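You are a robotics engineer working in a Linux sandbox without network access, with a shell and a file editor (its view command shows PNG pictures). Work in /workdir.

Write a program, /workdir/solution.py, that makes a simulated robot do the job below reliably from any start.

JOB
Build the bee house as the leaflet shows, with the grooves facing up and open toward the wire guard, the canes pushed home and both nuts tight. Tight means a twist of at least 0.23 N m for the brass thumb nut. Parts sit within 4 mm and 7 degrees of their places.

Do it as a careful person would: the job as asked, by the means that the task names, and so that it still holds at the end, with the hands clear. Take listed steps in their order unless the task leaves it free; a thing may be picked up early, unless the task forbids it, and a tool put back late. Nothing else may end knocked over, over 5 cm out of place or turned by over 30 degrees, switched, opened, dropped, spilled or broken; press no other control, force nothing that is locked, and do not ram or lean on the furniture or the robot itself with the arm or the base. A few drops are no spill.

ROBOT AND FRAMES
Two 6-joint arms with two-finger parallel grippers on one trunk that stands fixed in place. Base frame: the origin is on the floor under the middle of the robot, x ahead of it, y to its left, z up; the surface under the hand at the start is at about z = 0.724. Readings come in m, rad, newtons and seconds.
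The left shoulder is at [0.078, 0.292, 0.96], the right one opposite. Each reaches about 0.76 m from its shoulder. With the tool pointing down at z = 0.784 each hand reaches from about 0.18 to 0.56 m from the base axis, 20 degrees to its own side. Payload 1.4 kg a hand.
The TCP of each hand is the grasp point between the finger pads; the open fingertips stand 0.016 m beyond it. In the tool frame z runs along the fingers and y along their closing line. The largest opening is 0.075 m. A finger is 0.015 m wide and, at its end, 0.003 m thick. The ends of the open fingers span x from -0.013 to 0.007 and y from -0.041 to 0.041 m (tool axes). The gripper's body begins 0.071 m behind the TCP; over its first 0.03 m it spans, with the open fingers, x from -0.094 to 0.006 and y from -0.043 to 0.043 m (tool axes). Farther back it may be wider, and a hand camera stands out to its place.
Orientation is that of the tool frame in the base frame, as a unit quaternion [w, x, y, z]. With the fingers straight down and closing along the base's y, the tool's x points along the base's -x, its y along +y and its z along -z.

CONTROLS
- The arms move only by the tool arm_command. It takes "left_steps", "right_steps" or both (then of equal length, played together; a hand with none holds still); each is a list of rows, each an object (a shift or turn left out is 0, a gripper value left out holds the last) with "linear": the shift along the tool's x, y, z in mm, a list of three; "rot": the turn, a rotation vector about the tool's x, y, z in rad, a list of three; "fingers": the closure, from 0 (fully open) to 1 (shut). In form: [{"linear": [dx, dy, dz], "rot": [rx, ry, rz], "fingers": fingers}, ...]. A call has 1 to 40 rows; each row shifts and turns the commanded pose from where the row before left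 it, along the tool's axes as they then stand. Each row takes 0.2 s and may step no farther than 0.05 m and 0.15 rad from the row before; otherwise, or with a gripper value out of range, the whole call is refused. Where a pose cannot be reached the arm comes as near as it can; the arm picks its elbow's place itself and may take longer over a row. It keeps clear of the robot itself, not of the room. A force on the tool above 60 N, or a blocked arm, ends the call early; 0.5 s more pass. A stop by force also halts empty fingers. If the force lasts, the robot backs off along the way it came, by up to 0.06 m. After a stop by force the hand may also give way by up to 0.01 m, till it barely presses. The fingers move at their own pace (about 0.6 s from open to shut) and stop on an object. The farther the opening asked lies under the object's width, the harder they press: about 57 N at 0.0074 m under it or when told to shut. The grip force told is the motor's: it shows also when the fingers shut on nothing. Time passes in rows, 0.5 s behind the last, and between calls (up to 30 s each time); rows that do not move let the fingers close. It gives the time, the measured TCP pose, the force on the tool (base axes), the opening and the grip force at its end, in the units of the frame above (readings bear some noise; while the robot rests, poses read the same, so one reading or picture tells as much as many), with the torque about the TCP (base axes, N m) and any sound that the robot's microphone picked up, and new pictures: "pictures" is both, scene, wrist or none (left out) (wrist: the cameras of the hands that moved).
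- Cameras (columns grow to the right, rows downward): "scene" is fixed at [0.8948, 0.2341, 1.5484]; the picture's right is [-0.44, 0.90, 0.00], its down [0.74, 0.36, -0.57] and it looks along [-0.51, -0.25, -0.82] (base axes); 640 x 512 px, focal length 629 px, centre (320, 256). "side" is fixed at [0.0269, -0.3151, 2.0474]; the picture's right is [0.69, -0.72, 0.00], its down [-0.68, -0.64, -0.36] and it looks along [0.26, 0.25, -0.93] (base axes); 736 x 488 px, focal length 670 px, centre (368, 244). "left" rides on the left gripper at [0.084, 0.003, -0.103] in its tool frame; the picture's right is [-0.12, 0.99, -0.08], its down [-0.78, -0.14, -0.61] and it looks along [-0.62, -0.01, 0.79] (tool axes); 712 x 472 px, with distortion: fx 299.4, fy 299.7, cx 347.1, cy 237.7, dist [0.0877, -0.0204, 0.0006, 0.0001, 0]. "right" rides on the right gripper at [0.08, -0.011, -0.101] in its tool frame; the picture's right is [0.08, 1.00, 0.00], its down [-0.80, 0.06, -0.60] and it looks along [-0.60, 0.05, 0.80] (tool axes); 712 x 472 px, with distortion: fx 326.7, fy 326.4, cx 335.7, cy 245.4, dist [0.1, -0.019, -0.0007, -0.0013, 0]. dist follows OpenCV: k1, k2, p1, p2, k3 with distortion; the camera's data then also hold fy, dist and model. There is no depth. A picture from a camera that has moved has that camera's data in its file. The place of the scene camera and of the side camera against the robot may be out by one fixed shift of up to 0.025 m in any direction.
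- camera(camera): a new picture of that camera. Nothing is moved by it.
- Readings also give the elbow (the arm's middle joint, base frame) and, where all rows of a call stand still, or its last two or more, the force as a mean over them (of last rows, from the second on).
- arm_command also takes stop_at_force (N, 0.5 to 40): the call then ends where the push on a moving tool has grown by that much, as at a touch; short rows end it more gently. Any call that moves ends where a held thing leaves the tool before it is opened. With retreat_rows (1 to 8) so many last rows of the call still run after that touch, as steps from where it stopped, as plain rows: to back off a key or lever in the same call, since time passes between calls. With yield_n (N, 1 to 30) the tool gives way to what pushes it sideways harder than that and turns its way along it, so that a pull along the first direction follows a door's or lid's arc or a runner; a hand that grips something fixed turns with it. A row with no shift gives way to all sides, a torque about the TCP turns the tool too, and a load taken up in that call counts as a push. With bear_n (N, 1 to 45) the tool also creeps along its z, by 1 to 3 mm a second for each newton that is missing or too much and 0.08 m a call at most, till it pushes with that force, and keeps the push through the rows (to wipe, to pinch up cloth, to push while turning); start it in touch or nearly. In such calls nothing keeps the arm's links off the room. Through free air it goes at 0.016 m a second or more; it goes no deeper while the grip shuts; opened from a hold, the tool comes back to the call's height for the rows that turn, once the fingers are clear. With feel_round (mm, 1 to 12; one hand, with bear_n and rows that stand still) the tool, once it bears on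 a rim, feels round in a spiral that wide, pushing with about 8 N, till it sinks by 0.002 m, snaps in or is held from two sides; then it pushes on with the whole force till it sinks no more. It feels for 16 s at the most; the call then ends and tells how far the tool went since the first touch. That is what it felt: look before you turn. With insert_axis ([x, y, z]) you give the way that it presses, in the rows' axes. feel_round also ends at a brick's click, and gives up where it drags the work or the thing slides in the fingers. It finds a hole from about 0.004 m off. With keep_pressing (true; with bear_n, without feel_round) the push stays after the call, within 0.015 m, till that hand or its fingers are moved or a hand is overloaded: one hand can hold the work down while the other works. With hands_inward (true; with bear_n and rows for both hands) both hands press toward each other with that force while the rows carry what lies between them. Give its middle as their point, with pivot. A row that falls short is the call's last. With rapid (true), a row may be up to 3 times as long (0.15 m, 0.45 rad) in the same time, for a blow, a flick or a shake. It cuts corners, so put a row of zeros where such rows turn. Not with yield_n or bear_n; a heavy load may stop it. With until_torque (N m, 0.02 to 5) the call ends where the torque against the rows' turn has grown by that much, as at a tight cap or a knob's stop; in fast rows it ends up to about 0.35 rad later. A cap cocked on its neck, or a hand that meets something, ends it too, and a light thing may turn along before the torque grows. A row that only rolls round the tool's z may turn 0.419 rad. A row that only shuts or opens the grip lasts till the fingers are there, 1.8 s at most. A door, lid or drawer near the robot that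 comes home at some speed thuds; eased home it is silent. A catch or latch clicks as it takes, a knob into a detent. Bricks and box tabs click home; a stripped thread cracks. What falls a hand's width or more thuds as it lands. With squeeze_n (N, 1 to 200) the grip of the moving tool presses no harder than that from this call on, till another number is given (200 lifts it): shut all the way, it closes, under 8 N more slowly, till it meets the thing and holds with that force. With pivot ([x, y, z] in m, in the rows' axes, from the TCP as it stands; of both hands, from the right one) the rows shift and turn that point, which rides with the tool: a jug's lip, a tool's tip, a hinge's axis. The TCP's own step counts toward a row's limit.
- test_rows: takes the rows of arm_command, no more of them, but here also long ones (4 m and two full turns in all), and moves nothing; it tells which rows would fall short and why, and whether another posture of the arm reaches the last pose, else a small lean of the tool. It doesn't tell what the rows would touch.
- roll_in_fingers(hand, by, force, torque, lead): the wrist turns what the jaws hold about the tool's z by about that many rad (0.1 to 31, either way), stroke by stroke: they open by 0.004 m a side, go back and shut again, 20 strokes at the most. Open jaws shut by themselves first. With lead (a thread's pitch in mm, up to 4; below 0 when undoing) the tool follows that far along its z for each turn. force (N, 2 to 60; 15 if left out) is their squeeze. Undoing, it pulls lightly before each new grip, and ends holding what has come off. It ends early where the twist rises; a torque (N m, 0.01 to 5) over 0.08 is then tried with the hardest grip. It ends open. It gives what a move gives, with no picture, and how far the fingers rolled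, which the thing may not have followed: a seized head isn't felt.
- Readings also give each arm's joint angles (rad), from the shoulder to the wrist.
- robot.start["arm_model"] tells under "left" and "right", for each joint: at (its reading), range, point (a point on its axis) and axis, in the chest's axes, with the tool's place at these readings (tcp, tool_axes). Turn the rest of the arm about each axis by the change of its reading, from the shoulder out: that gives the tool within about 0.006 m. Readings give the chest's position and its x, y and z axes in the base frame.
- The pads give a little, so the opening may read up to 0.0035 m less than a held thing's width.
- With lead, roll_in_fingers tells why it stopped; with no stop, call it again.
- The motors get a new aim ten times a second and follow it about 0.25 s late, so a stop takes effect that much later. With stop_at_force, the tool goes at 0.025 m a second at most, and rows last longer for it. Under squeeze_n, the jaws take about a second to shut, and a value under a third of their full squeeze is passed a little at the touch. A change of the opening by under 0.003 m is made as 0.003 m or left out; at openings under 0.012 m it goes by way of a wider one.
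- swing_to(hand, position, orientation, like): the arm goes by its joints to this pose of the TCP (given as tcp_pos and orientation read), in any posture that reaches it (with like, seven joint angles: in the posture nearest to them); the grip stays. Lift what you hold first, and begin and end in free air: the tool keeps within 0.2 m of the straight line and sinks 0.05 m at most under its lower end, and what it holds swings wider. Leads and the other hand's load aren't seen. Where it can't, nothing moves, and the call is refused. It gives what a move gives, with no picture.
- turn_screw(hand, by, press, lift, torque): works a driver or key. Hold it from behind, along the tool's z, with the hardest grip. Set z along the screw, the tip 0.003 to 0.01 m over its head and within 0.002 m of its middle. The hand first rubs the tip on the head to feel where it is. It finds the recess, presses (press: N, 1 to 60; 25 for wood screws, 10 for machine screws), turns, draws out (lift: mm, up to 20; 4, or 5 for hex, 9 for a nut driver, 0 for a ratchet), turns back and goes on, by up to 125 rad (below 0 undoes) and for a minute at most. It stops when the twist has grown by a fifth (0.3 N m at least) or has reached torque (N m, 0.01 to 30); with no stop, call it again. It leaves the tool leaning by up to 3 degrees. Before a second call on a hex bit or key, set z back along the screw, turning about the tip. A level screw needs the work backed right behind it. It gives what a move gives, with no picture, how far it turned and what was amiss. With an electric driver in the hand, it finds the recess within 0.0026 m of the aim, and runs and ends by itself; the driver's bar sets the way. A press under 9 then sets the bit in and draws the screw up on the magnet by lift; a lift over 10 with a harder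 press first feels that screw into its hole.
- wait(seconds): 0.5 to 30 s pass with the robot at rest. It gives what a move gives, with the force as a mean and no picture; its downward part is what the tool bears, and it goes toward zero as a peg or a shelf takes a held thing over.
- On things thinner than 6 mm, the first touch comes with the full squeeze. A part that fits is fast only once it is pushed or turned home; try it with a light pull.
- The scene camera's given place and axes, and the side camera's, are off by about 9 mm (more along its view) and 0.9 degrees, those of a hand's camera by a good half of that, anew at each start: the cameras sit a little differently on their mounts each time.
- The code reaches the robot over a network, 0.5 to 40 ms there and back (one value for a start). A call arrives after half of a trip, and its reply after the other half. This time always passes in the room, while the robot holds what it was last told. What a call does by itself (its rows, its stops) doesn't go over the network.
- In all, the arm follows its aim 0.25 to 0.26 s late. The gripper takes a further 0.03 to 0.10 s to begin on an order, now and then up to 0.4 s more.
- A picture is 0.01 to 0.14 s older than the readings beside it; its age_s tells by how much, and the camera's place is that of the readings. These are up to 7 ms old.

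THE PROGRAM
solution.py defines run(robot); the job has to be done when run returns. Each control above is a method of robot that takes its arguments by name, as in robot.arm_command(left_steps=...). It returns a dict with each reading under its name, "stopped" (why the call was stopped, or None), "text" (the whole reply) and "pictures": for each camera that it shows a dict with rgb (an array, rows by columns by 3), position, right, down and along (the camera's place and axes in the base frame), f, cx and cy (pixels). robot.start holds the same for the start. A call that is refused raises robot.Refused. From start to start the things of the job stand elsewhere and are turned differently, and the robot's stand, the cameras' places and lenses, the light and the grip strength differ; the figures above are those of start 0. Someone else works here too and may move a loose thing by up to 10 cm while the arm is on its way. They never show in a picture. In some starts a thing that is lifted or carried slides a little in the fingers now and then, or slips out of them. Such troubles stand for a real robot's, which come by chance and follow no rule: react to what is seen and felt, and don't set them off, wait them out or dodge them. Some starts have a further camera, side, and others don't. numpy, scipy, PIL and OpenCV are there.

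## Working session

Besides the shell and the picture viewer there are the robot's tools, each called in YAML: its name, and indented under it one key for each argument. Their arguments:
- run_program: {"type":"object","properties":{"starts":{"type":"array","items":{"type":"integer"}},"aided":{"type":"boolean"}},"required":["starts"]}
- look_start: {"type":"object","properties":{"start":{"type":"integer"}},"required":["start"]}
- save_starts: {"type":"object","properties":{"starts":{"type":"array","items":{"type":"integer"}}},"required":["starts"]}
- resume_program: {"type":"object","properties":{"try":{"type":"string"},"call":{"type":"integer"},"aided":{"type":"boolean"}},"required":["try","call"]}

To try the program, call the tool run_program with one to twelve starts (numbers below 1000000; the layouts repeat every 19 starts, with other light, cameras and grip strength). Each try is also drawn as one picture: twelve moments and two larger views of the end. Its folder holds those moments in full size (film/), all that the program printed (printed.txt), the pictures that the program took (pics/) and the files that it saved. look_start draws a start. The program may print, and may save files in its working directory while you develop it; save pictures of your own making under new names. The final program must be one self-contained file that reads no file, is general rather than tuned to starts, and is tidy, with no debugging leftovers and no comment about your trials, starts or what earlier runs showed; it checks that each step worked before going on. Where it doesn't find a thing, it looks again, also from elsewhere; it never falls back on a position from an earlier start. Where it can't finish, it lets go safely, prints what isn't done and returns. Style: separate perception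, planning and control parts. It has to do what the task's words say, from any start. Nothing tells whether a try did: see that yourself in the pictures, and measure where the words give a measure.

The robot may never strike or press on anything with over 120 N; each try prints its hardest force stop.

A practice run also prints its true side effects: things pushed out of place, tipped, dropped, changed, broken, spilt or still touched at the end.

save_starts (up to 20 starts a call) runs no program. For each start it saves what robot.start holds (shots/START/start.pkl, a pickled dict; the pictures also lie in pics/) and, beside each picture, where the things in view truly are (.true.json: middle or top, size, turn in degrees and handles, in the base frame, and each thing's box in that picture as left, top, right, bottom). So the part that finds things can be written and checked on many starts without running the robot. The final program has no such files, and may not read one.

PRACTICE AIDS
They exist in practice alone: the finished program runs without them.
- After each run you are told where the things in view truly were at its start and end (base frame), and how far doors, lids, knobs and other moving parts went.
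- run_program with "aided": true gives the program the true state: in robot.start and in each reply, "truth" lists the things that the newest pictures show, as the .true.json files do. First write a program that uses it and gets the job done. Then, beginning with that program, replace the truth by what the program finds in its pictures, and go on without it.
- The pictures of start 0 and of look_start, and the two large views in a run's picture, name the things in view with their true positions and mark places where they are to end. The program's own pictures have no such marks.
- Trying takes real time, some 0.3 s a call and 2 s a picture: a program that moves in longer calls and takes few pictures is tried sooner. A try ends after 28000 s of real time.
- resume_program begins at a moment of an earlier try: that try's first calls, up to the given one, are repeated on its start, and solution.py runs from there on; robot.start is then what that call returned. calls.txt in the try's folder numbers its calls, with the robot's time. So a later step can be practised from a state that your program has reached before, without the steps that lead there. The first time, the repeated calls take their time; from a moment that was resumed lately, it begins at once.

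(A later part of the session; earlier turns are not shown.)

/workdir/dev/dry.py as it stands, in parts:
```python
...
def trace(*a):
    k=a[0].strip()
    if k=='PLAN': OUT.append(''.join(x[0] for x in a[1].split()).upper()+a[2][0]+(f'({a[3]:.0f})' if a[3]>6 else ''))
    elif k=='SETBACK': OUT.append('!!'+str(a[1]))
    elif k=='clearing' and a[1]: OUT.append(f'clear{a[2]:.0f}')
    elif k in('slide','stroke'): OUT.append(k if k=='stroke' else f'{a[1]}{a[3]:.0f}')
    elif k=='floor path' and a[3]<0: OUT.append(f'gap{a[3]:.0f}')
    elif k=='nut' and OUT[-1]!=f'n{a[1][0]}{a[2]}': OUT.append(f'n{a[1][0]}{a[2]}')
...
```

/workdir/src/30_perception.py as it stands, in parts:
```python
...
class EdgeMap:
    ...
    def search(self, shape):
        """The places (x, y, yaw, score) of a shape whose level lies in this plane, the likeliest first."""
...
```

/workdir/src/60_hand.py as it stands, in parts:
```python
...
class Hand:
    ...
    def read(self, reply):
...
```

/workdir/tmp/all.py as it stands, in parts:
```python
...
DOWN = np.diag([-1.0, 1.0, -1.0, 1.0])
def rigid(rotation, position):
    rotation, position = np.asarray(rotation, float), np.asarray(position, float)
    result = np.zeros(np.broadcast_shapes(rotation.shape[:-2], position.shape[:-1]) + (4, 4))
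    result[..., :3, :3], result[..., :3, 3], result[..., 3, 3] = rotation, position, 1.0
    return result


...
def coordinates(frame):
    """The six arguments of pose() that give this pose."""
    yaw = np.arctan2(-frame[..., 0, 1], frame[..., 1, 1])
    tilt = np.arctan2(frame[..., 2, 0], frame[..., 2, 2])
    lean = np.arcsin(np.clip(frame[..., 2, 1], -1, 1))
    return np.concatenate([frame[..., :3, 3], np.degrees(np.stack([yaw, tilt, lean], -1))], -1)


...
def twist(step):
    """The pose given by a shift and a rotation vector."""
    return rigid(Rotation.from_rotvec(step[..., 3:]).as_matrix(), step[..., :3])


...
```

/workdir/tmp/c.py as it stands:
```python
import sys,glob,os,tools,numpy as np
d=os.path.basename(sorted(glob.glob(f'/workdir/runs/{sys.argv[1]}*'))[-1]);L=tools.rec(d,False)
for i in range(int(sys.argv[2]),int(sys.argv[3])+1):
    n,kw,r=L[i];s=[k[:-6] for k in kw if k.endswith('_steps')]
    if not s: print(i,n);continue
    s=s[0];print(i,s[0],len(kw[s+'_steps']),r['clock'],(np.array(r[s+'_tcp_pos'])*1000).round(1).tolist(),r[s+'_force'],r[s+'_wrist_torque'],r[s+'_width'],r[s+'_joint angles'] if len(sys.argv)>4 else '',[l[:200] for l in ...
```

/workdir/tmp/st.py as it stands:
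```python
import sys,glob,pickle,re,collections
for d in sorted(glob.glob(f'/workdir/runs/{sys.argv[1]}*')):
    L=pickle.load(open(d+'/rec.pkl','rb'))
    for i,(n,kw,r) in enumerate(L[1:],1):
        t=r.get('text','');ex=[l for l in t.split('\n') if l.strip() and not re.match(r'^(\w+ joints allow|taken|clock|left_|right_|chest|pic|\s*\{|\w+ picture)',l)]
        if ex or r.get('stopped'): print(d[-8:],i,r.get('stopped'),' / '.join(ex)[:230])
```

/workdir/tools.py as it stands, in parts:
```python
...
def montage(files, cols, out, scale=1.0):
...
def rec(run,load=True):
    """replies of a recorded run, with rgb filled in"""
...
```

View /workdir/tmp/a.png

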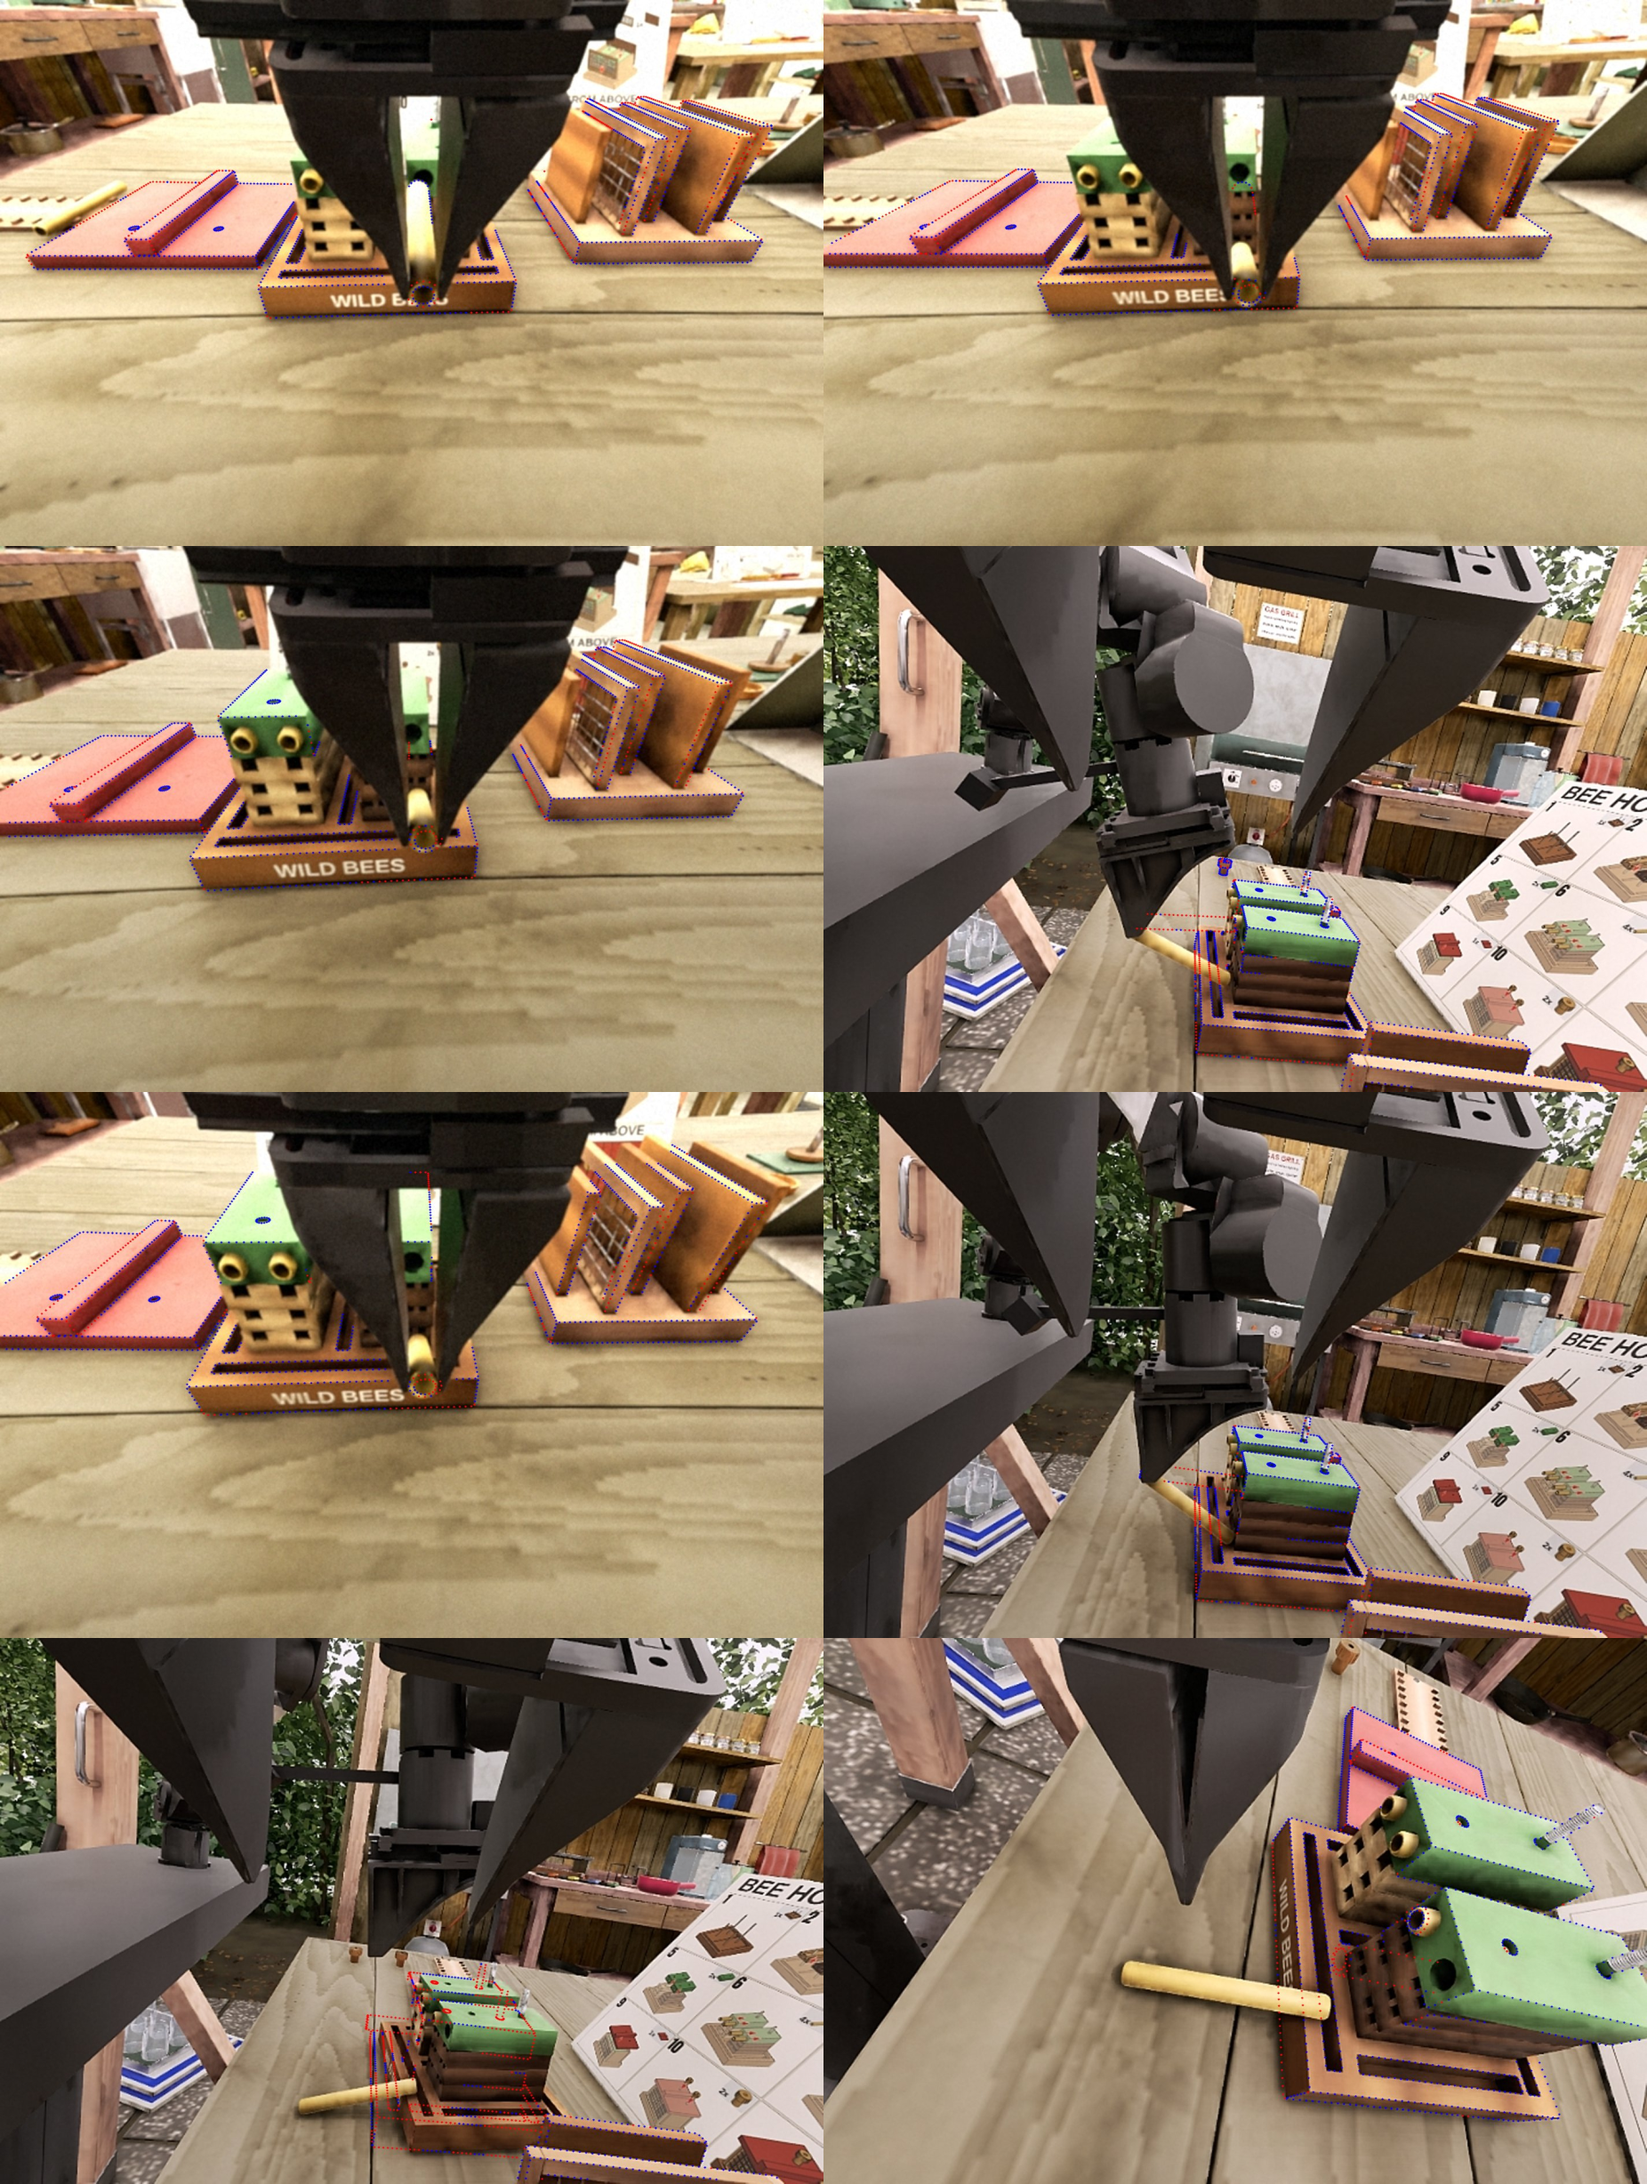

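```bash
cd /workdir && sed -n 1,177p src/30_perception.py; cat > tmp/hq.py <<'E'
import glob,re,collections
D=collections.defaultdict(list);P=collections.defaultdict(list)
for f in sorted(glob.glob('runs/05[0-9]_start*/trace.txt')+glob.glob('runs/0[6-9][0-9]_start*/trace.txt')):
    L=[l for l in open(f) if 'worth' not in l and 'trim' not in l];name=None
    for i,l in enumerate(L):
        m=re.search(r'PLAN (.*?) (left|right)',l)
        if m: name=m.group(1)
        if ' hover ' in l:
            m=re.search(r'\*(\w+):([\d.]+)/(\d+)',L[i-1])
            if m: D[name].append((float(m.group(2)),f[5:8]+'_'+f.split('start')[1].split('/')[0]+':'+l.split()[0]))
        if ' placed ' in l: P[name,any('pushed' in x for x in L[i-3:i])].append((float(l.split()[2]),f[5:8]+'_'+f.split('start')[1].split('/')[0]+':'+l.split()[0]))
for X in D,P:
    for k,v in X.items():
        v.sort();print(k,len(v),'median',v[len(v)//2][0],*[f'{a}@{b}' for a,b in v[:6]])
    print()
E
python3 tmp/hq.py
```

```text
# =============================================================================
# Perception: pictures, edge fitting and searching
# =============================================================================

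def camera_pose(picture):
    axes = np.column_stack([picture["right"], picture["down"], picture["along"]])
    return rigid(Rotation.from_matrix(axes).as_matrix(), 1000 * np.asarray(picture["position"]))


def sample(image, pixels):
    pixels = pixels.astype(np.float32)
    flat = pixels.reshape(len(pixels), -1, 2)
    return cv2.remap(image, flat, None, cv2.INTER_LINEAR).reshape(pixels.shape[:-1] + image.shape[2:])


def blocked(planes, eye, points, margin):
    """Which points lie behind one of the solids with these face planes, grown by the margin."""
    if not len(points):
        return np.zeros(0, bool)
    hull = np.r_[[eye], corners(points.min(0), points.max(0))]
    planes = planes[(planes[..., :3] @ hull.T + planes[..., 3:] < margin).any(2).all(1)]
    start = (planes[..., :3] @ eye + planes[..., 3] - margin)[..., None]
    end = planes[..., :3] @ points.T + planes[..., 3:] - margin
    with np.errstate(divide="ignore", invalid="ignore"):
        crossing = start / (start - end)
    enter = np.where(start > 0, np.where(end < 0, crossing, 2.0), 0.0).max(1)
    leave = np.where((start <= 0) & (end > 0), crossing, 1.0).min(1)
    return (enter < leave).any(0)


def edge_field(colours):
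    """Edge direction (as a doubled angle) and brightness slope, both levelling off at strong edges, and hue."""
    scale = 1 / (cv2.blur(colours[..., 0], (3, 3)) + 40)[..., None]
    dx, dy = (cv2.Sobel(colours, -1, *order, scale=0.125) * scale for order in ((0, 1), (1, 0)))
    xx, xy, yy = (np.einsum("ijk,ijk->ij", a, b) for a, b in ((dx, dx), (dx, dy), (dy, dy)))
    energy = xx + yy + 0.045 ** 2
    return np.dstack([(xx - yy) / energy, 2 * xy / energy, dx[..., 0] / energy ** 0.5, dy[..., 0] / energy ** 0.5,
                      colours[..., 1:] * scale])


class View(Placed):
    """A picture of a wrist camera, with the pose of the camera and the gripper in front of it."""

    def __init__(self, picture, arm, joints, width, other_arm=NO_SOLIDS):
        super().__init__(arm.tool(joints) @ arm.mount())
        self.rgb, self.arm, self.joints = np.asarray(picture["rgb"], np.uint8), arm, joints
        self.gripper, self.other_arm = face_planes(gripper_solids(width)), face_planes(other_arm)
        self.chest = face_planes(CHEST_SOLID[None])
        self.focal = picture["f"]
        self.matrix = np.array([[self.focal, 0, picture["cx"]], [0, picture.get("fy", self.focal), picture["cy"]],
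                                [0, 0, 1.0]])
        self.distortion = np.array(picture.get("dist", np.zeros(5)), float)
        self.bracket = inverse(arm.nominal_tool(joints)) @ camera_pose(picture)

    @property
    def eye(self):
        return self.pose[:3, 3]

    @property
    def robot(self):
        """The face planes of those parts of the robot that may be in the picture."""
        return np.concatenate([self.gripper @ self.arm.mount() @ inverse(self.pose), self.other_arm, self.chest])

    def project(self, points):
        """Pixels of points; those that the camera cannot see land outside the picture."""
        local = transform(inverse(self.pose), points)
        depth = np.maximum(local[..., 2], 1.0)
        x, y = local[..., 0] / depth, local[..., 1] / depth
        k1, k2, p1, p2, k3 = self.distortion
        square = x * x + y * y
        bounded = np.minimum(square, 2.5)
        radial = 1 + bounded * (k1 + bounded * (k2 + bounded * k3))
        bent = np.stack([x * radial + 2 * p1 * x * y + p2 * (square + 2 * x * x),
                         y * radial + 2 * p2 * x * y + p1 * (square + 2 * y * y)], -1)
        pixels = bent * np.diag(self.matrix)[:2] + self.matrix[:2, 2]
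        return np.where(((local[..., 2] > 20) & (square < 2.5))[..., None], pixels, -100.0)

    def inside(self, pixels, border=3):
        return ((pixels > border) & (pixels < np.array(self.rgb.shape[1::-1]) - 1 - border)).all(-1)

    def shows(self, points, hiders):
        hidden = blocked(np.concatenate([self.robot, hiders]), self.eye, points, 0.7)
        return self.inside(self.project(points)) & ~hidden

    def rays(self, pixels):
        """Directions of pixels in the camera's frame, with a depth of one."""
        flat = cv2.undistortPointsIter(np.reshape(pixels, (-1, 1, 2)).astype(float), self.matrix, self.distortion,
                                       None, None, (cv2.TERM_CRITERIA_COUNT, 12, 0))
        return np.column_stack([flat[:, 0], np.ones(len(flat))])

    @cached_property
    def colours(self):
        """Brightness and two colour differences, lightly smoothed."""
        mix = np.float32([[0.3, 0.5, 0.2], [0.9, -0.9, 0], [0.45, 0.45, -0.9]])
        return cv2.GaussianBlur(self.rgb.astype(np.float32) @ mix.T, (0, 0), 0.6)

    @cached_property
    def field(self):
        return cv2.GaussianBlur(edge_field(self.colours)[..., :4], (0, 0), 1.2)

    @cached_property
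    def clear(self):
        """Mask of the pixels that the gripper leaves free."""
        mask = np.ones(self.rgb.shape[:2], np.uint8)
        rows, columns = np.mgrid[:mask.shape[0]:4, :mask.shape[1]:4]
        far = transform(self.pose, 1000 * self.rays(np.stack([columns, rows], -1)))
        free = ~blocked(self.robot, self.eye, far, 2.0)
        return cv2.resize(free.reshape(rows.shape).astype(np.uint8), mask.shape[::-1], interpolation=cv2.INTER_NEAREST)


def visible_edges(part, view, hiders):
    """The edge samples of a part that a view shows."""
    edges = part.edges
    sight = unit(view.eye - edges["point"])
    edges["point"] += edges["radius"][:, None] * unit(np.cross(edges["tangent"], sight))
    facing = np.maximum(dot(edges["face"], sight), dot(edges["other"], sight))
    shown = (facing > np.where(edges["dark"].any(1), 0.17, 0.02)) | (edges["radius"] != 0)
    shown &= (np.abs(dot(edges["tangent"], sight)) < 0.985) & view.inside(view.project(edges["point"]))
    edges = edges[shown]
    for planes, margin in ((part.planes, -0.2), (view.robot, 0.7), (hiders, 0.7)):
        edges = edges[~blocked(planes, view.eye, edges["point"], margin)]
    return edges


def match_edges(edges, view, reach):
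    """For each edge sample the picture's best edge within reach (px): its pixel, offset, trust and share."""
    pixels = view.project(edges["point"])
    along = (view.project(edges["point"] + 0.1 * edges["tangent"]) - pixels) * 10
    share = edges["weight"] * np.minimum(1.0, norm(along) * edges["length"] / 3)
    along = unit(along)
    across = along[:, ::-1] * [1, -1]
    polarity = np.sign(dot(view.project(edges["point"] + 0.1 * edges["dark"]) - pixels, across))
    offsets = np.arange(-reach - 1.5, reach + 1.6, 0.5)
    grid = pixels[:, None, None] + offsets[:, None, None] * across[:, None, None] \
        + np.array([-1.0, 0, 1])[:, None] * along[:, None, None]
    patch = sample(view.colours, grid)
    profile = patch.mean(2)
    slope = (profile[:, 3:] - profile[:, :-3]) / 1.5
    drift = norm(patch[:, :, 2] - patch[:, :, 0]) / 2
    strength = norm(slope) * (slope[..., 0] * polarity[:, None] <= 0)
    offsets = (offsets[3:] + offsets[:-3])[1:-1] / 2
    before, peak, after = strength[:, :-2], strength[:, 1:-1], strength[:, 2:]
    contrast = np.maximum(peak - drift[:, 2:-3], 0) / (profile[:, 2:-3, 0] + 40)
    trust = (peak >= before) * (peak > after) * contrast ** 2 / (contrast ** 2 + 0.025 ** 2)
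    best = np.arange(len(edges)), np.argmax(trust * contrast ** 0.3 * np.exp(-(offsets / reach) ** 2), 1)
    bend = np.minimum(before[best] - 2 * peak[best] + after[best], -1e-6)
    offset = offsets[best[1]] + np.clip(0.25 * (before[best] - after[best]) / bend, -0.25, 0.25)
    return pixels + offset[:, None] * across, offset, trust[best], share


def seek(item, parts, views, others, spreads):
    """Moves a part or a view to where the parts' edges agree best with the pictures, by a narrowing random search."""
    chance, scale = np.random.default_rng(0), np.r_[spreads[:3], np.radians(spreads[3:])]
    samples = []
    for view in views:
        edges = np.concatenate([visible_edges(part, view, face_planes(solids_of(others, part))) for part in parts])
        share = np.cumsum(edges["weight"] * edges["length"] / norm(edges["point"] - view.eye) ** 2)
        if len(edges) > 5:
            samples.append((view, edges[np.searchsorted(share, (np.arange(160) + 0.5) / 160 * share[-1])]))
    best = np.zeros((1, 6))
    for count, width in ((900, 1.0), (25, 0.25), (15, 0.1)):
        steps = np.r_[best, (best + width * chance.normal(size=(count, *best.shape)) * (scale > 0)).reshape(-1, 6)]
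        moves = item.pose @ twist(steps * scale * (-1 if item in views else 1)) @ inverse(item.pose)
        score = -0.004 * dot(steps, steps)
        for view, edges in samples:
            start = view.project(edges["point"])
            u, v = unit(view.project(edges["point"] + 0.1 * edges["tangent"]) - start).T
            dark = np.sign(dot(view.project(edges["point"] + 0.1 * edges["dark"]) - start, np.c_[-v, u]))
            plain = 1 - 0.6 * np.abs(dark)
            pattern = np.c_[plain * (u * u - v * v), -2 * plain * u * v, -0.8 * dark * u, 0.8 * dark * v]
            score += dot(sample(view.field, view.project(transform(moves, edges["point"]))), pattern).mean(1)
        best = steps[np.argsort(-score)[:16]]
    item.local = item.local @ twist(best[0] * scale)


pale tray 85 median 0.81 0.65@050_61:13 0.68@050_61:37 0.7@056_96:103 0.72@056_107:25 0.72@056_96:13 0.74@050_61:66
dark tray 83 median 0.89 0.52@050_61:25 0.57@050_62:72 0.59@050_61:86 0.59@051_81:78 0.6@050_61:53 0.8@051_81:29
cane block 51 median 0.86 0.72@056_107:119 0.74@050_62:130 0.76@057_117:141 0.77@052_82:158 0.79@052_82:127 0.79@055_101:138
cane 96 median 0.68 0.34@050_61:139 0.36@059_133:206 0.42@050_61:184 0.49@056_107:147 0.52@057_129:173 0.52@059_133:161
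short wall 72 median 0.78 0.52@059_152:237 0.61@059_152:226 0.68@059_151:226 0.7@057_129:225 0.7@059_152:248 0.71@056_107:231
wire guard 24 median 0.7 0.36@055_104:240 0.44@056_109:292 0.57@051_84:289 0.6@059_151:249 0.65@057_125:285 0.66@055_111:262
long wall 24 median 0.74 0.66@057_114:294 0.67@059_133:291 0.68@056_109:303 0.69@051_84:300 0.69@059_132:258 0.7@055_111:273
roof 25 median 0.82 0.73@057_125:309 0.75@051_81:307 0.77@057_129:284 0.78@051_91:319 0.79@050_61:262 0.79@051_91:335
nut 48 median 0.76 0.67@050_67:332 0.67@057_125:346 0.69@052_83:315 0.7@057_114:329 0.71@059_152:308 0.72@056_107:317

('pale tray', False) 85 median 0.86 0.71@050_61:73 0.74@056_96:110 0.74@056_96:20 0.75@056_96:69 0.76@051_91:49 0.76@057_129:84
('dark tray', False) 83 median 0.88 0.0@055_101:34 0.74@050_62:79 0.77@050_61:93 0.78@059_151:32 0.8@051_81:85 0.81@050_61:60
('cane block', False) 51 median 0.89 0.85@057_129:144 0.85@059_151:128 0.86@055_101:145 0.86@059_152:123 0.87@050_61:117 0.87@050_62:137
('cane', False) 96 median 0.76 0.3@059_133:224 0.65@056_96:173 0.68@057_112:188 0.69@050_61:174 0.69@056_96:225 0.69@057_125:233
('cane', True) 97 median 0.52 0.29@052_83:216 0.32@059_133:228 0.37@057_114:187 0.37@059_152:198 0.38@056_107:204 0.38@056_96:229
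('short wall', False) 72 median 0.82 0.64@059_152:232 0.67@059_151:243 0.67@059_152:243 0.69@051_84:284 0.71@050_61:212 0.71@056_107:237
('wire guard', False) 24 median 0.77 0.65@059_151:259 0.66@055_111:268 0.66@059_152:265 0.71@051_91:299 0.72@056_107:259 0.72@057_112:298
('long wall', False) 24 median 0.81 0.68@056_96:296 0.68@059_152:279 0.69@057_129:275 0.71@051_84:306 0.72@057_112:312 0.73@056_107:273
('roof', False) 24 median 0.79 0.73@051_91:345 0.74@059_152:302 0.75@057_129:292 0.76@050_67:326 0.77@050_61:270 0.77@056_107:296
('nut', False) 48 median 0.8 0.7@052_83:328 0.73@056_107:325 0.74@055_111:323 0.74@057_125:354 0.75@050_61:330 0.75@051_87:415
('long wall', True) 8 median 0.74 0.52@055_101:284 0.6@059_151:276 0.65@052_82:315 0.71@057_129:278 0.74@056_107:276 0.81@056_109:312
('wire guard', True) 10 median 0.82 0.63@052_83:274 0.72@057_112:301 0.76@051_91:302 0.78@051_87:332 0.8@059_151:262 0.82@056_107:262
('short wall', True) 2 median 0.85 0.76@055_101:231 0.85@055_101:246
```

```bash
cd /workdir && cat > tmp/mv.py <<'E'
import sys,cv2,tools
ims=[]
for a in sys.argv[2:]:
    r,n=a.split(':');r=r.replace('_','_start');im=cv2.imread(f'runs/{r}/o{int(n[:-1]):04d}_{n[-1]}.jpg')
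    if im is None: print('none',a);continue
    im=im[100:800,300:1150].copy();cv2.putText(im,a,(10,690),0,1.2,(255,255,255),2);ims.append(im)
sc=float(sys.argv[1]);tools.montage(ims,min(len(ims),int(1900/(850*sc))),'tmp/a.png',sc)
E
for x in "050_start61 139" "050_start61 184" "056_start107 147" "050_start61 25" "050_start62 72" "051_start81 78" "055_start104 240" "056_start109 292" "059_start152 237"; do set -- $x; grep "^$2 " runs/$1/trace.txt | grep "look\|hover" | cut -c1-150; done; ./py tmp/mv.py 0.55 050_61:139l 050_61:184l 056_107:147l 050_61:25r 050_62:72r 050_62:72l 051_81:78r 051_81:78l 055_104:240r 056_109:292r 059_152:237r
```

```text
139     look l [-0.11 0.54 -0.12] *cane:0.34/36 *flor:0.47/169 wird:0.72/124 roof:0.83/156 wack:0.77/117
139    hover [-1.6 -0.94 -0.88 0.08 -1.9 0.29] grasp [-47.4 -0.37 7.2 -0.03 21.5 0.01]
184     look l [1.1 0.51 -0.54] *cane:0.42/37 *flor:0.77/194 loll:0.71/93 roof:0.82/170 cack:0.75/64
184    hover [4.2 1.1 2.3 -0.16 -4.9 -0.07] grasp [-49.3 -0.87 4.1 0.33 24.4 -0.29]
147     look l [-0.39 1.0 -0.18] *cane:0.49/36 *flor:0.85/197 roof:0.79/284 wird:0.74/118 shll:0.63/92
147    hover [-0.94 3.1 -2.4 -0.12 -0.37 0.22] grasp [-44.4 -0.14 10.2 0.02 20.1 0.04]
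25     look r [-0.07 0.92 0.10] *daay:0.52/261 *flor:0.90/491 roof:0.89/328 paay:0.91/188 shll:0.76/91
25    hover [-2.4 -2.8 0.13 -0.49 -0.07 0.12] grasp [25.9 0.45 17.8 -179.2 29.9 -0.05]
72     look l [2.0 -0.75 -0.16] *daay:0.57/263 *flor:0.85/371 daay:0.83/279 paay:0.88/191 daay:0.64/21
72    hover [-2.3 -1.4 -0.03 -0.66 0.32 -0.25] grasp [5.6 -0.14 19.6 -179.9 30.0 0.01]
78     look l [0.98 -0.93 -0.68] *daay:0.59/291 *flor:0.87/239 daay:0.83/239 paay:0.91/169 loll:0.82/46
78    hover [-2.9 -0.37 0.39 0.15 -0.40 -0.07] grasp [4.2 -0.23 19.4 179.7 30.1 -0.01]
240     look r [0.33 -0.25 0.66] *wird:0.36/96 *flor:0.87/77 cack:0.88/125 cack:0.89/117 roof:0.83/179
240    hover [-0.51 -1.7 1.0 0.39 -2.1 -0.51] grasp [-4.2 0.23 93.5 -0.43 12.1 0.05]
292     look r [0.87 0.18 0.22] *wird:0.44/98 *flor:0.89/76 cack:0.91/120 roof:0.83/177 cack:0.89/114
292    hover [-2.5 -2.9 1.2 0.20 5.1 0.89] grasp [7.2 3.3 94.7 -0.02 14.6 -1.2]
237     look r [0.80 -0.09 0.06] *shll:0.52/65 *flor:0.81/56 roof:0.85/390 wird:0.76/173 cack:0.88/86
237    hover [-1.5 -1.2 -0.19 -0.89 0.22 -0.71] grasp [-2.6 -0.45 94.1 0.25 20.4 0.20]
none 050_62:72r
none 051_81:78r[ WARN:0@0.040] global loadsave.cpp:275 findDecoder imread_('runs/050_start62/o0072_r.jpg'): can't open/read file: check file path/integrity
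[ WARN:0@0.047] global loadsave.cpp:275 findDecoder imread_('runs/051_start81/o0078_r.jpg'): can't open/read file: check file path/integrity
```

View /workdir/tmp/a.png

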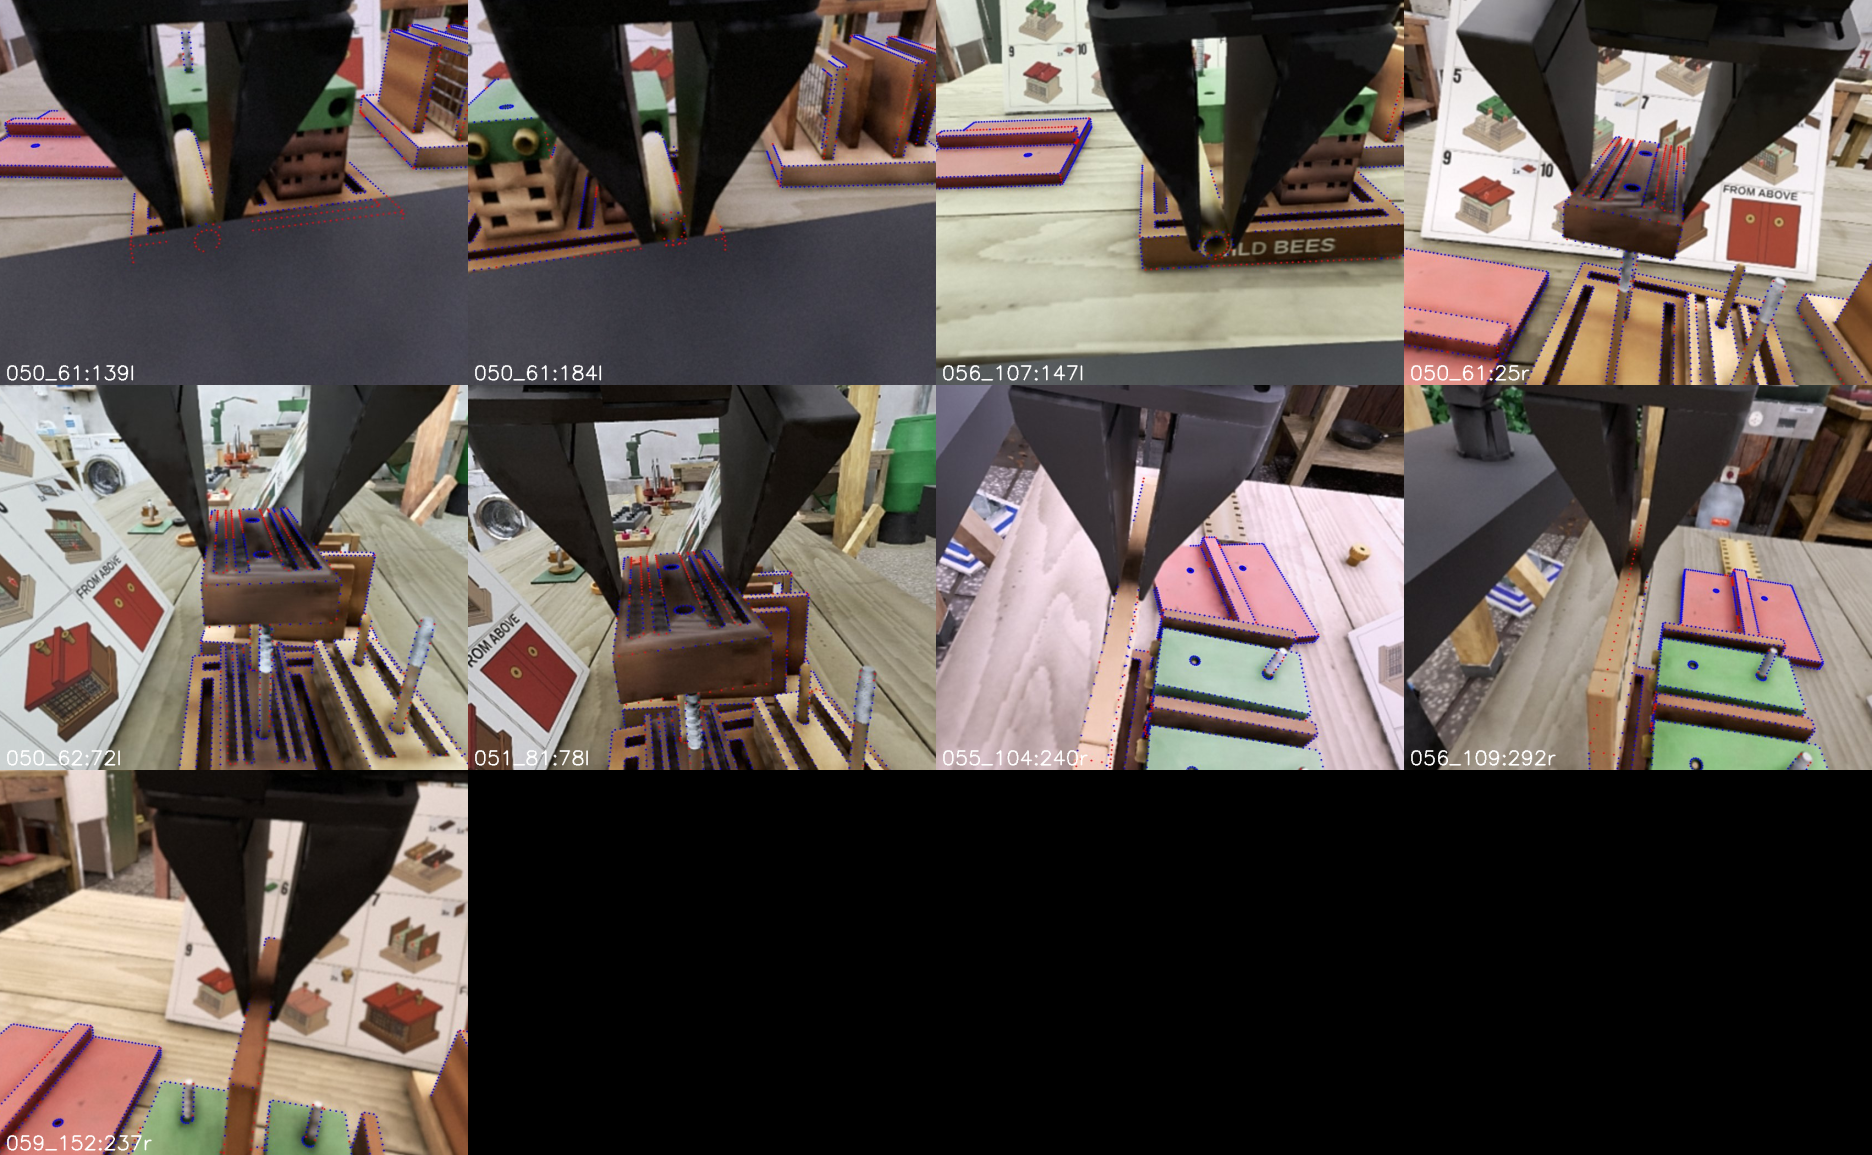

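```bash
cd /workdir && ./py tmp/c.py 059_start133 201 206; ./py tmp/c.py 059_start152 199 204; cat > tmp/path.py <<'E'
exec(open('dev/lib.py').read())
run,i0,i1=sys.argv[1],int(sys.argv[2]),int(sys.argv[3])
L=tools.rec(run,False)
for i in range(i0,i1+1):
    n,kw,r=L[i];s=[k[:-6] for k in kw if k.endswith('_steps')]
    if not s: continue
    s=s[0];p=[x[2] for x in L[:i] if s+'_tcp_pos' in x[2]][-1]
    T=rigid(Rotation.from_quat(p[s+'_orientation'],scalar_first=True).as_matrix(),1000*np.array(p[s+'_tcp_pos']))
    print(i,s)
    for row in kw[s+'_steps']:
        T=T@twist(np.r_[row.get('linear',[0,0,0]),row.get('rot',[0,0,0])].astype(float));print('  ',coordinates(T@DOWN).round(0))
E
./py tmp/path.py 059_start133 204 206; ./ov 059_start133 0.65 o0201_l o0186_l
```

```text
201 l 16 594.7 [483.4, 256.2, 791.9] [0.9, -0.5, 0.9] [0.03, -0.02, -0.04] 0.0262  []
202 l 6 596.6 [481.8, 254.1, 749.4] [-1.3, 0.3, 0.0] [-0.03, 0.0, -0.01] 0.0262  []
203 l 1 597.5 [482.5, 254.0, 749.6] [0.2, 0.9, 0.8] [-0.02, 0.01, -0.03] 0.0105  []
204 l 5 599.1 [482.0, 252.8, 785.3] [-0.2, 0.6, -0.5] [-0.02, -0.02, -0.01] 0.0103  []
205 r 21 604.0 [191.1, -343.6, 988.4] [0.6, 0.6, 0.3] [-0.01, 0.01, -0.03] 0.0  []
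206 l 21 608.9 [267.4, -87.3, 825.0] [0.1, -0.2, 1.0] [-0.04, 0.04, 0.02] 0.0103  []
199 l 16 560.9 [485.6, 252.0, 789.2] [0.0, 0.3, 0.5] [-0.02, 0.01, 0.0] 0.0263  []
200 l 6 562.8 [485.1, 253.4, 749.0] [-0.4, 0.1, 1.0] [0.01, -0.03, 0.05] 0.0263  []
201 l 1 563.7 [484.7, 254.7, 748.9] [-0.6, 0.2, 0.8] [-0.02, 0.01, -0.04] 0.0104  []
202 l 5 565.3 [484.8, 255.4, 782.7] [0.1, 0.0, -0.6] [0.02, 0.01, 0.03] 0.0104  []
203 r 21 570.2 [189.5, -340.4, 990.1] [0.1, 0.1, 0.4] [-0.02, -0.01, 0.03] 0.0  []
204 l 19 574.8 [265.1, -77.8, 827.2] [0.2, 0.4, 0.0] [0.02, 0.0, -0.04] 0.0104  []
204 left
   [485. 253. 761.  -5.  23.   2.]
   [485. 253. 773.  -5.  23.   2.]
   [485. 253. 785.  -5.  23.   2.]
   [485. 253. 790.  -5.  23.   2.]
   [485. 253. 790.  -5.  23.   2.]
205 right
   [353. -42. 825.  88.   4. -17.]
   [355. -50. 830.  86.   4. -16.]
   [358. -63. 838.  82.   4. -16.]
   [361. -81. 848.  78.   5. -15.]
   [ 362. -102.  860.   73.    5.  -14.]
   [ 362. -125.  874.   67.    5.  -13.]
   [ 359. -150.  888.   61.    6.  -11.]
   [ 353. -176.  902.   55.    6.  -10.]
   [ 343. -201.  916.   48.    6.   -9.]
   [ 331. -225.  930.   40.    6.   -7.]
   [ 316. -247.  943.   33.    6.   -6.]
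   [ 300. -265.  954.   26.    6.   -4.]
   [ 282. -280.  965.   20.    5.   -3.]
   [ 265. -292.  974.   14.    5.   -2.]
   [ 248. -300.  981.    8.    5.   -1.]
   [ 234. -306.  987.    3.    4.   -0.]
   [ 217. -320.  988.    2.    4.   -0.]
   [ 203. -332.  988.    2.    4.   -1.]
   [ 194. -340.  988.    2.    4.   -1.]
   [ 191. -343.  988.    2.    4.   -1.]
   [ 191. -343.  988.    2.    4.   -1.]
206 left
   [481. 248. 787.  -5.  22.   2.]
   [479. 238. 791.  -5.  22.   2.]
   [476. 222. 797.  -5.  22.   1.]
   [471. 201. 805.  -5.  22.   1.]
   [464. 176. 815.  -5.  21.   1.]
   [453. 148. 827.  -5.  21.   1.]
   [439. 119. 841.  -4.  21.   0.]
   [421.  90. 855.  -4.  21.   0.]
   [400.  61. 870.  -4.  21.  -0.]
   [375.  34. 886.  -4.  21.  -0.]
   [348.  10. 903.  -4.  21.  -0.]
   [319. -11. 919.  -4.  21.  -1.]
   [290. -28. 935.  -4.  22.  -1.]
   [273. -44. 925.  -4.  22.  -1.]
   [269. -60. 897.  -4.  22.  -1.]
   [267. -76. 875.  -4.  22.  -1.]
   [265. -87. 855.  -4.  22.  -1.]
   [265. -86. 837.  -4.  21.  -1.]
   [264. -86. 826.  -4.  21.  -1.]
   [264. -86. 822.  -4.  21.  -1.]
   [264. -86. 822.  -4.  21.  -1.]
```

View /workdir/tmp/a.png

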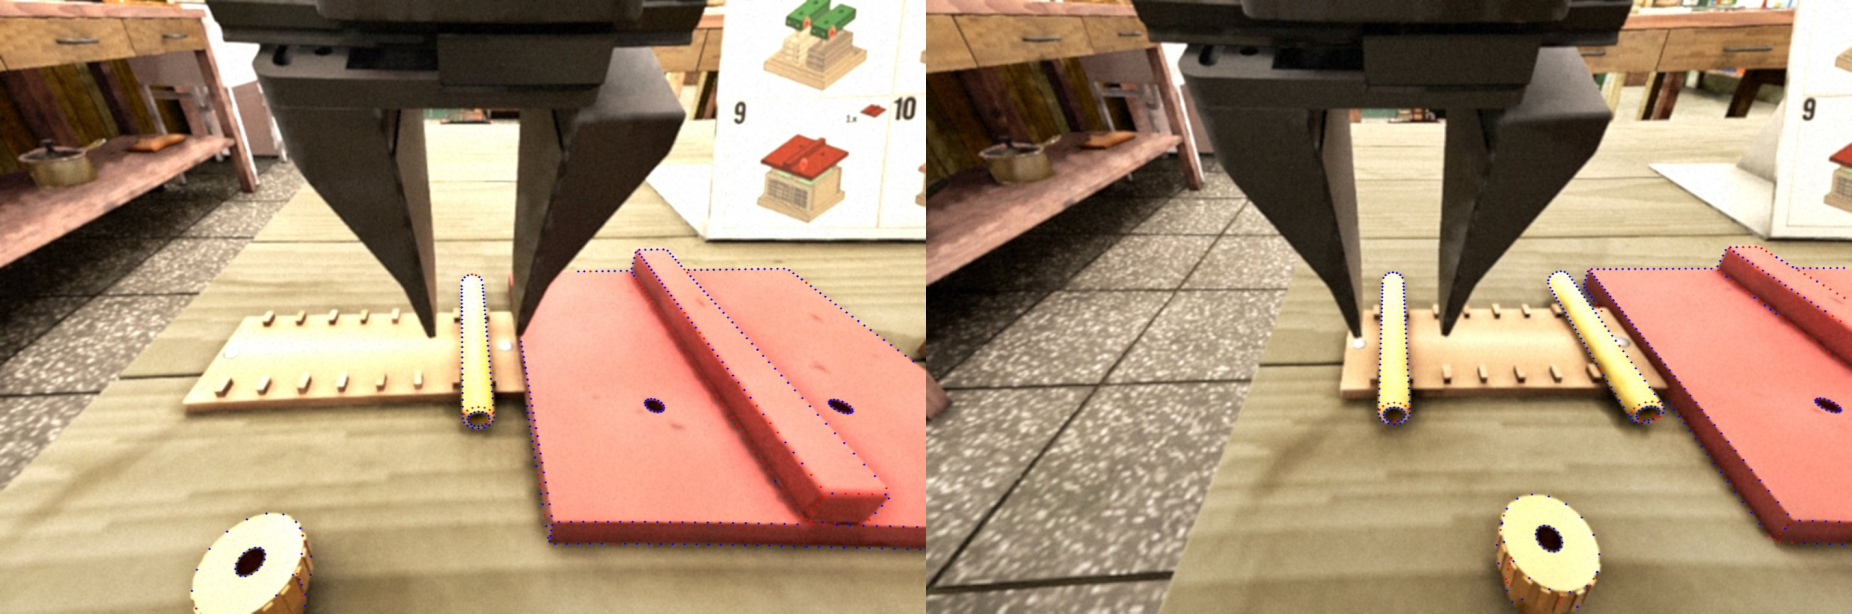

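```bash
cd /workdir && ./tr 059_start133 | grep "PLAN\|hover" | cut -c1-120 | sed 's/.*grasp/   grasp/' | paste -s | sed 's/\t\([0-9]* PLAN\)/\n\1/g'; python3 tmp/st.py 059 | cut -c1-250; ./tr 059_start152 | grep -v worth | awk '$1>=500' | cut -c1-130
```

```text
8 PLAN dark tray right 0.92 [299.8 -9.9 136.7] [-3.1 -0.00 20.0]	   grasp [-0.98 -0.64 19.5 0.54 20.3 0.03]
20 PLAN pale tray right 3.32 [308.9 -203.1 0.04] [14.9 -0.00 20.0]	   grasp [14.4 -0.65 18.2 1.1 20.1 -0.39]
32 PLAN pale tray right 8.49 [303.6 151.9 165.4] [-37.6 -0.00 10.0]	   grasp [-36.8 -0.56 20.9 -0.38 10.0 0.02]
45 PLAN dark tray left 8.51 [352.0 219.2 170.9] [1.6 180.0 10.0]
54 PLAN dark tray right 0.95 [268.7 1.7 110.5] [-3.1 -0.00 20.0]
61 PLAN dark tray right 0.97 [268.5 1.7 110.5] [-3.1 -0.00 20.0]	   grasp [-3.4 -0.58 19.8 0.17 19.8 -0.30]
77 PLAN pale tray right 9.33 [269.6 -285.6 164.9] [-18.0 180.0 0.00]
85 PLAN pale tray right 1.21 [314.6 -268.7 75.6] [-4.5 -0.00 30.0]	   grasp [-5.3 -0.70 19.9 0.56 29.9 0.13]
97 PLAN dark tray left inf [273.0 -376.4 -22.5] [-31.5 -0.00 -30.0]
101 PLAN dark tray right 2.48 [290.8 -337.4 -22.3] [16.4 -0.00 10.0]	   grasp [15.7 -0.64 19.2 -0.04 9.9 0.37]
113 PLAN cane block right 0.98 [312.3 81.5 -20.8] [-1.6 -0.00 10.0]	   grasp [-0.33 -0.52 20.3 0.22 10.0 -0.16]
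126 PLAN cane block right 8.01 [304.8 -115.8 179.0] [0.00 180.0 0.00]
134 PLAN cane block right 0.65 [333.1 -83.1 -39.5] [-4.5 -0.00 30.0]	   grasp [-6.3 -0.56 20.9 0.20 29.6 -0.12]
155 PLAN cane left 0.79 [518.9 280.3 175.7] [45.1 180.0 20.0]	   grasp [-46.2 0.67 8.6 -0.37 20.0 0.20]
170 PLAN cane left 1.06 [521.3 313.8 175.7] [45.1 180.0 20.0]	   grasp [-46.9 0.22 11.6 -0.14 19.1 -0.17]
185 PLAN cane left 0.77 [524.0 344.0 176.0] [45.1 180.0 20.0]	   grasp [-46.9 0.39 11.5 0.10 19.3 -0.06]
200 PLAN cane left 4.53 [516.6 248.2 175.6] [45.1 180.0 20.0]	   grasp [-46.3 1.2 10.4 -0.35 20.4 0.24]
236 PLAN short wall right 2.16 [470.6 -315.2 175.6] [1.6 180.0 10.0]	   grasp [-0.86 -0.51 93.1 0.53 9.3 -0.15]
247 PLAN short wall right 3.00 [479.0 -203.2 175.6] [3.1 180.0 20.0]
253 PLAN short wall right 3.34 [483.3 -202.0 175.4] [3.1 180.0 20.0]	   grasp [-3.6 -1.00 95.0 0.54 21.4 -0.29]
264 PLAN short wall right 2.91 [474.2 -259.1 175.7] [3.1 180.0 20.0]	   grasp [-4.7 -0.52 93.2 0.45 19.8 -0.10]
275 PLAN wire guard right 1.06 [475.1 -230.1 175.6] [3.1 180.0 20.0]	   grasp [-4.8 -0.72 96.1 0.68 19.8 -0.49]
286 PLAN long wall right 4.88 [471.5 -286.6 175.7] [-15.5 180.0 30.0]	   grasp [17.6 -0.57 97.9 0.56 30.0 -0.29]
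305 PLAN roof left 7.53 [488.5 145.6 174.7] [-3.4 180.0 10.0]
313 PLAN roof left 0.24 [366.1 170.9 -108.4] [-8.1 -0.00 20.0]	   grasp [-7.9 0.33 31.3 -0.11 20.0 -0.02]
328 PLAN nut left 0.50 [334.7 307.7 0.03] [0.00 60.0 0.00]	   grasp [-0.59 -0.46 27.1 59.9 -0.28 0.12]
361 PLAN nut left 3.04 [418.8 313.0 0.07] [0.00 -80.0 0.00]
375 PLAN nut right 1.44 [285.5 165.1 -117.3] [0.00 70.0 0.00]	   grasp [0.65 -0.58 30.3 100.1 0.04 0.16]
start133 59 stopped in row 5 (right hand): the held thing left the tool; the commanded pose is now the measured one stopped in row 5 (right hand): the held thing left the tool; the commanded pose is now the measured one
start133 251 stopped in row 5 (right hand): the held thing left the tool; the commanded pose is now the measured one stopped in row 5 (right hand): the held thing left the tool; the commanded pose is now the measured one
start133 365 stopped in row 5 (left hand): the held thing left the tool; the commanded pose is now the measured one stopped in row 5 (left hand): the held thing left the tool; the commanded pose is now the measured one
500     look r [-0.05 -0.16 0.23] *flor:0.70/86 *nuut:0.58/50 roof:0.82/234 nuut:0.74/60 loll:0.41/22
500   nut right 31 -1.37 [5.1 3.7 2.1] [380.1 -33.7 -3.7]
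502    turned True 1 0.07 [-0.30 -0.90 12.5]
503    turned True 4 0.25 [-2.8 -3.3 13.7]
504    turned True 5 0.26 [-3.7 -1.9 11.8]
505    turned True 6 0.19 [0.30 2.0 13.3]
506    turned True 7 0.35 [-3.3 -1.4 12.7]
507    turned True 8 0.46 [-6.0 -3.2 11.4]
511     trim r [7.4 3.0 2.0] [0.01 0.22 -0.62]
511     look r [-0.53 0.04 0.87] *flor:0.08/76 roof:0.08/274 nuut:0.03/51 nuut:0.05/52 wack:0.81/41
512     look r [-0.22 -0.27 1.1] *flor:0.09/119 roof:0.09/261 nuut:0.06/52 nuut:0.06/53 wack:0.81/41
513     trim r [1.4 1.3 -0.75] [-0.27 -0.25 -0.07]
513     look r [0.00 -0.00 0.00]
514     trim r [-0.63 -0.11 1.5] [0.04 -0.06 -0.29]
514     look r [0.08 -1.1 0.54] wack:0.81/171 lend:0.77/39
515     trim r [0.48 1.2 0.76] [-0.04 -0.08 0.05]
515     look r [0.00 -0.00 0.00]
515 detect floor 0 []
516     trim r [-0.49 0.18 -1.4] [0.06 -0.08 -0.16]
516     look r [-0.62 -0.76 0.04] wack:0.71/14
516 detect floor 1 [0.56 0.53]
516 SETBACK the floor has been moved
517     trim r [0.42 -0.08 0.09] [-0.05 -0.19 -0.02]
517     look r [-0.19 -0.46 0.49] *flor:0.77/80 roof:0.81/255 nuut:0.77/50 nuut:0.78/56 loll:0.30/13
518     look r [0.04 -0.47 1.0] *flor:0.73/101 *nuut:0.74/55 roof:0.79/218 nuut:0.79/60 loll:0.44/19
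518   nut right 30 -1.31 [0.21 -0.85 0.26] [388.2 1.9 -19.4]
520    turned True 1 0.32 [0.50 -0.50 12.2]
521    turned True 2 0.49 [-0.30 -1.1 12.0]
525     trim r [1.4 -0.57 1.2] [0.16 -0.15 -0.24]
```

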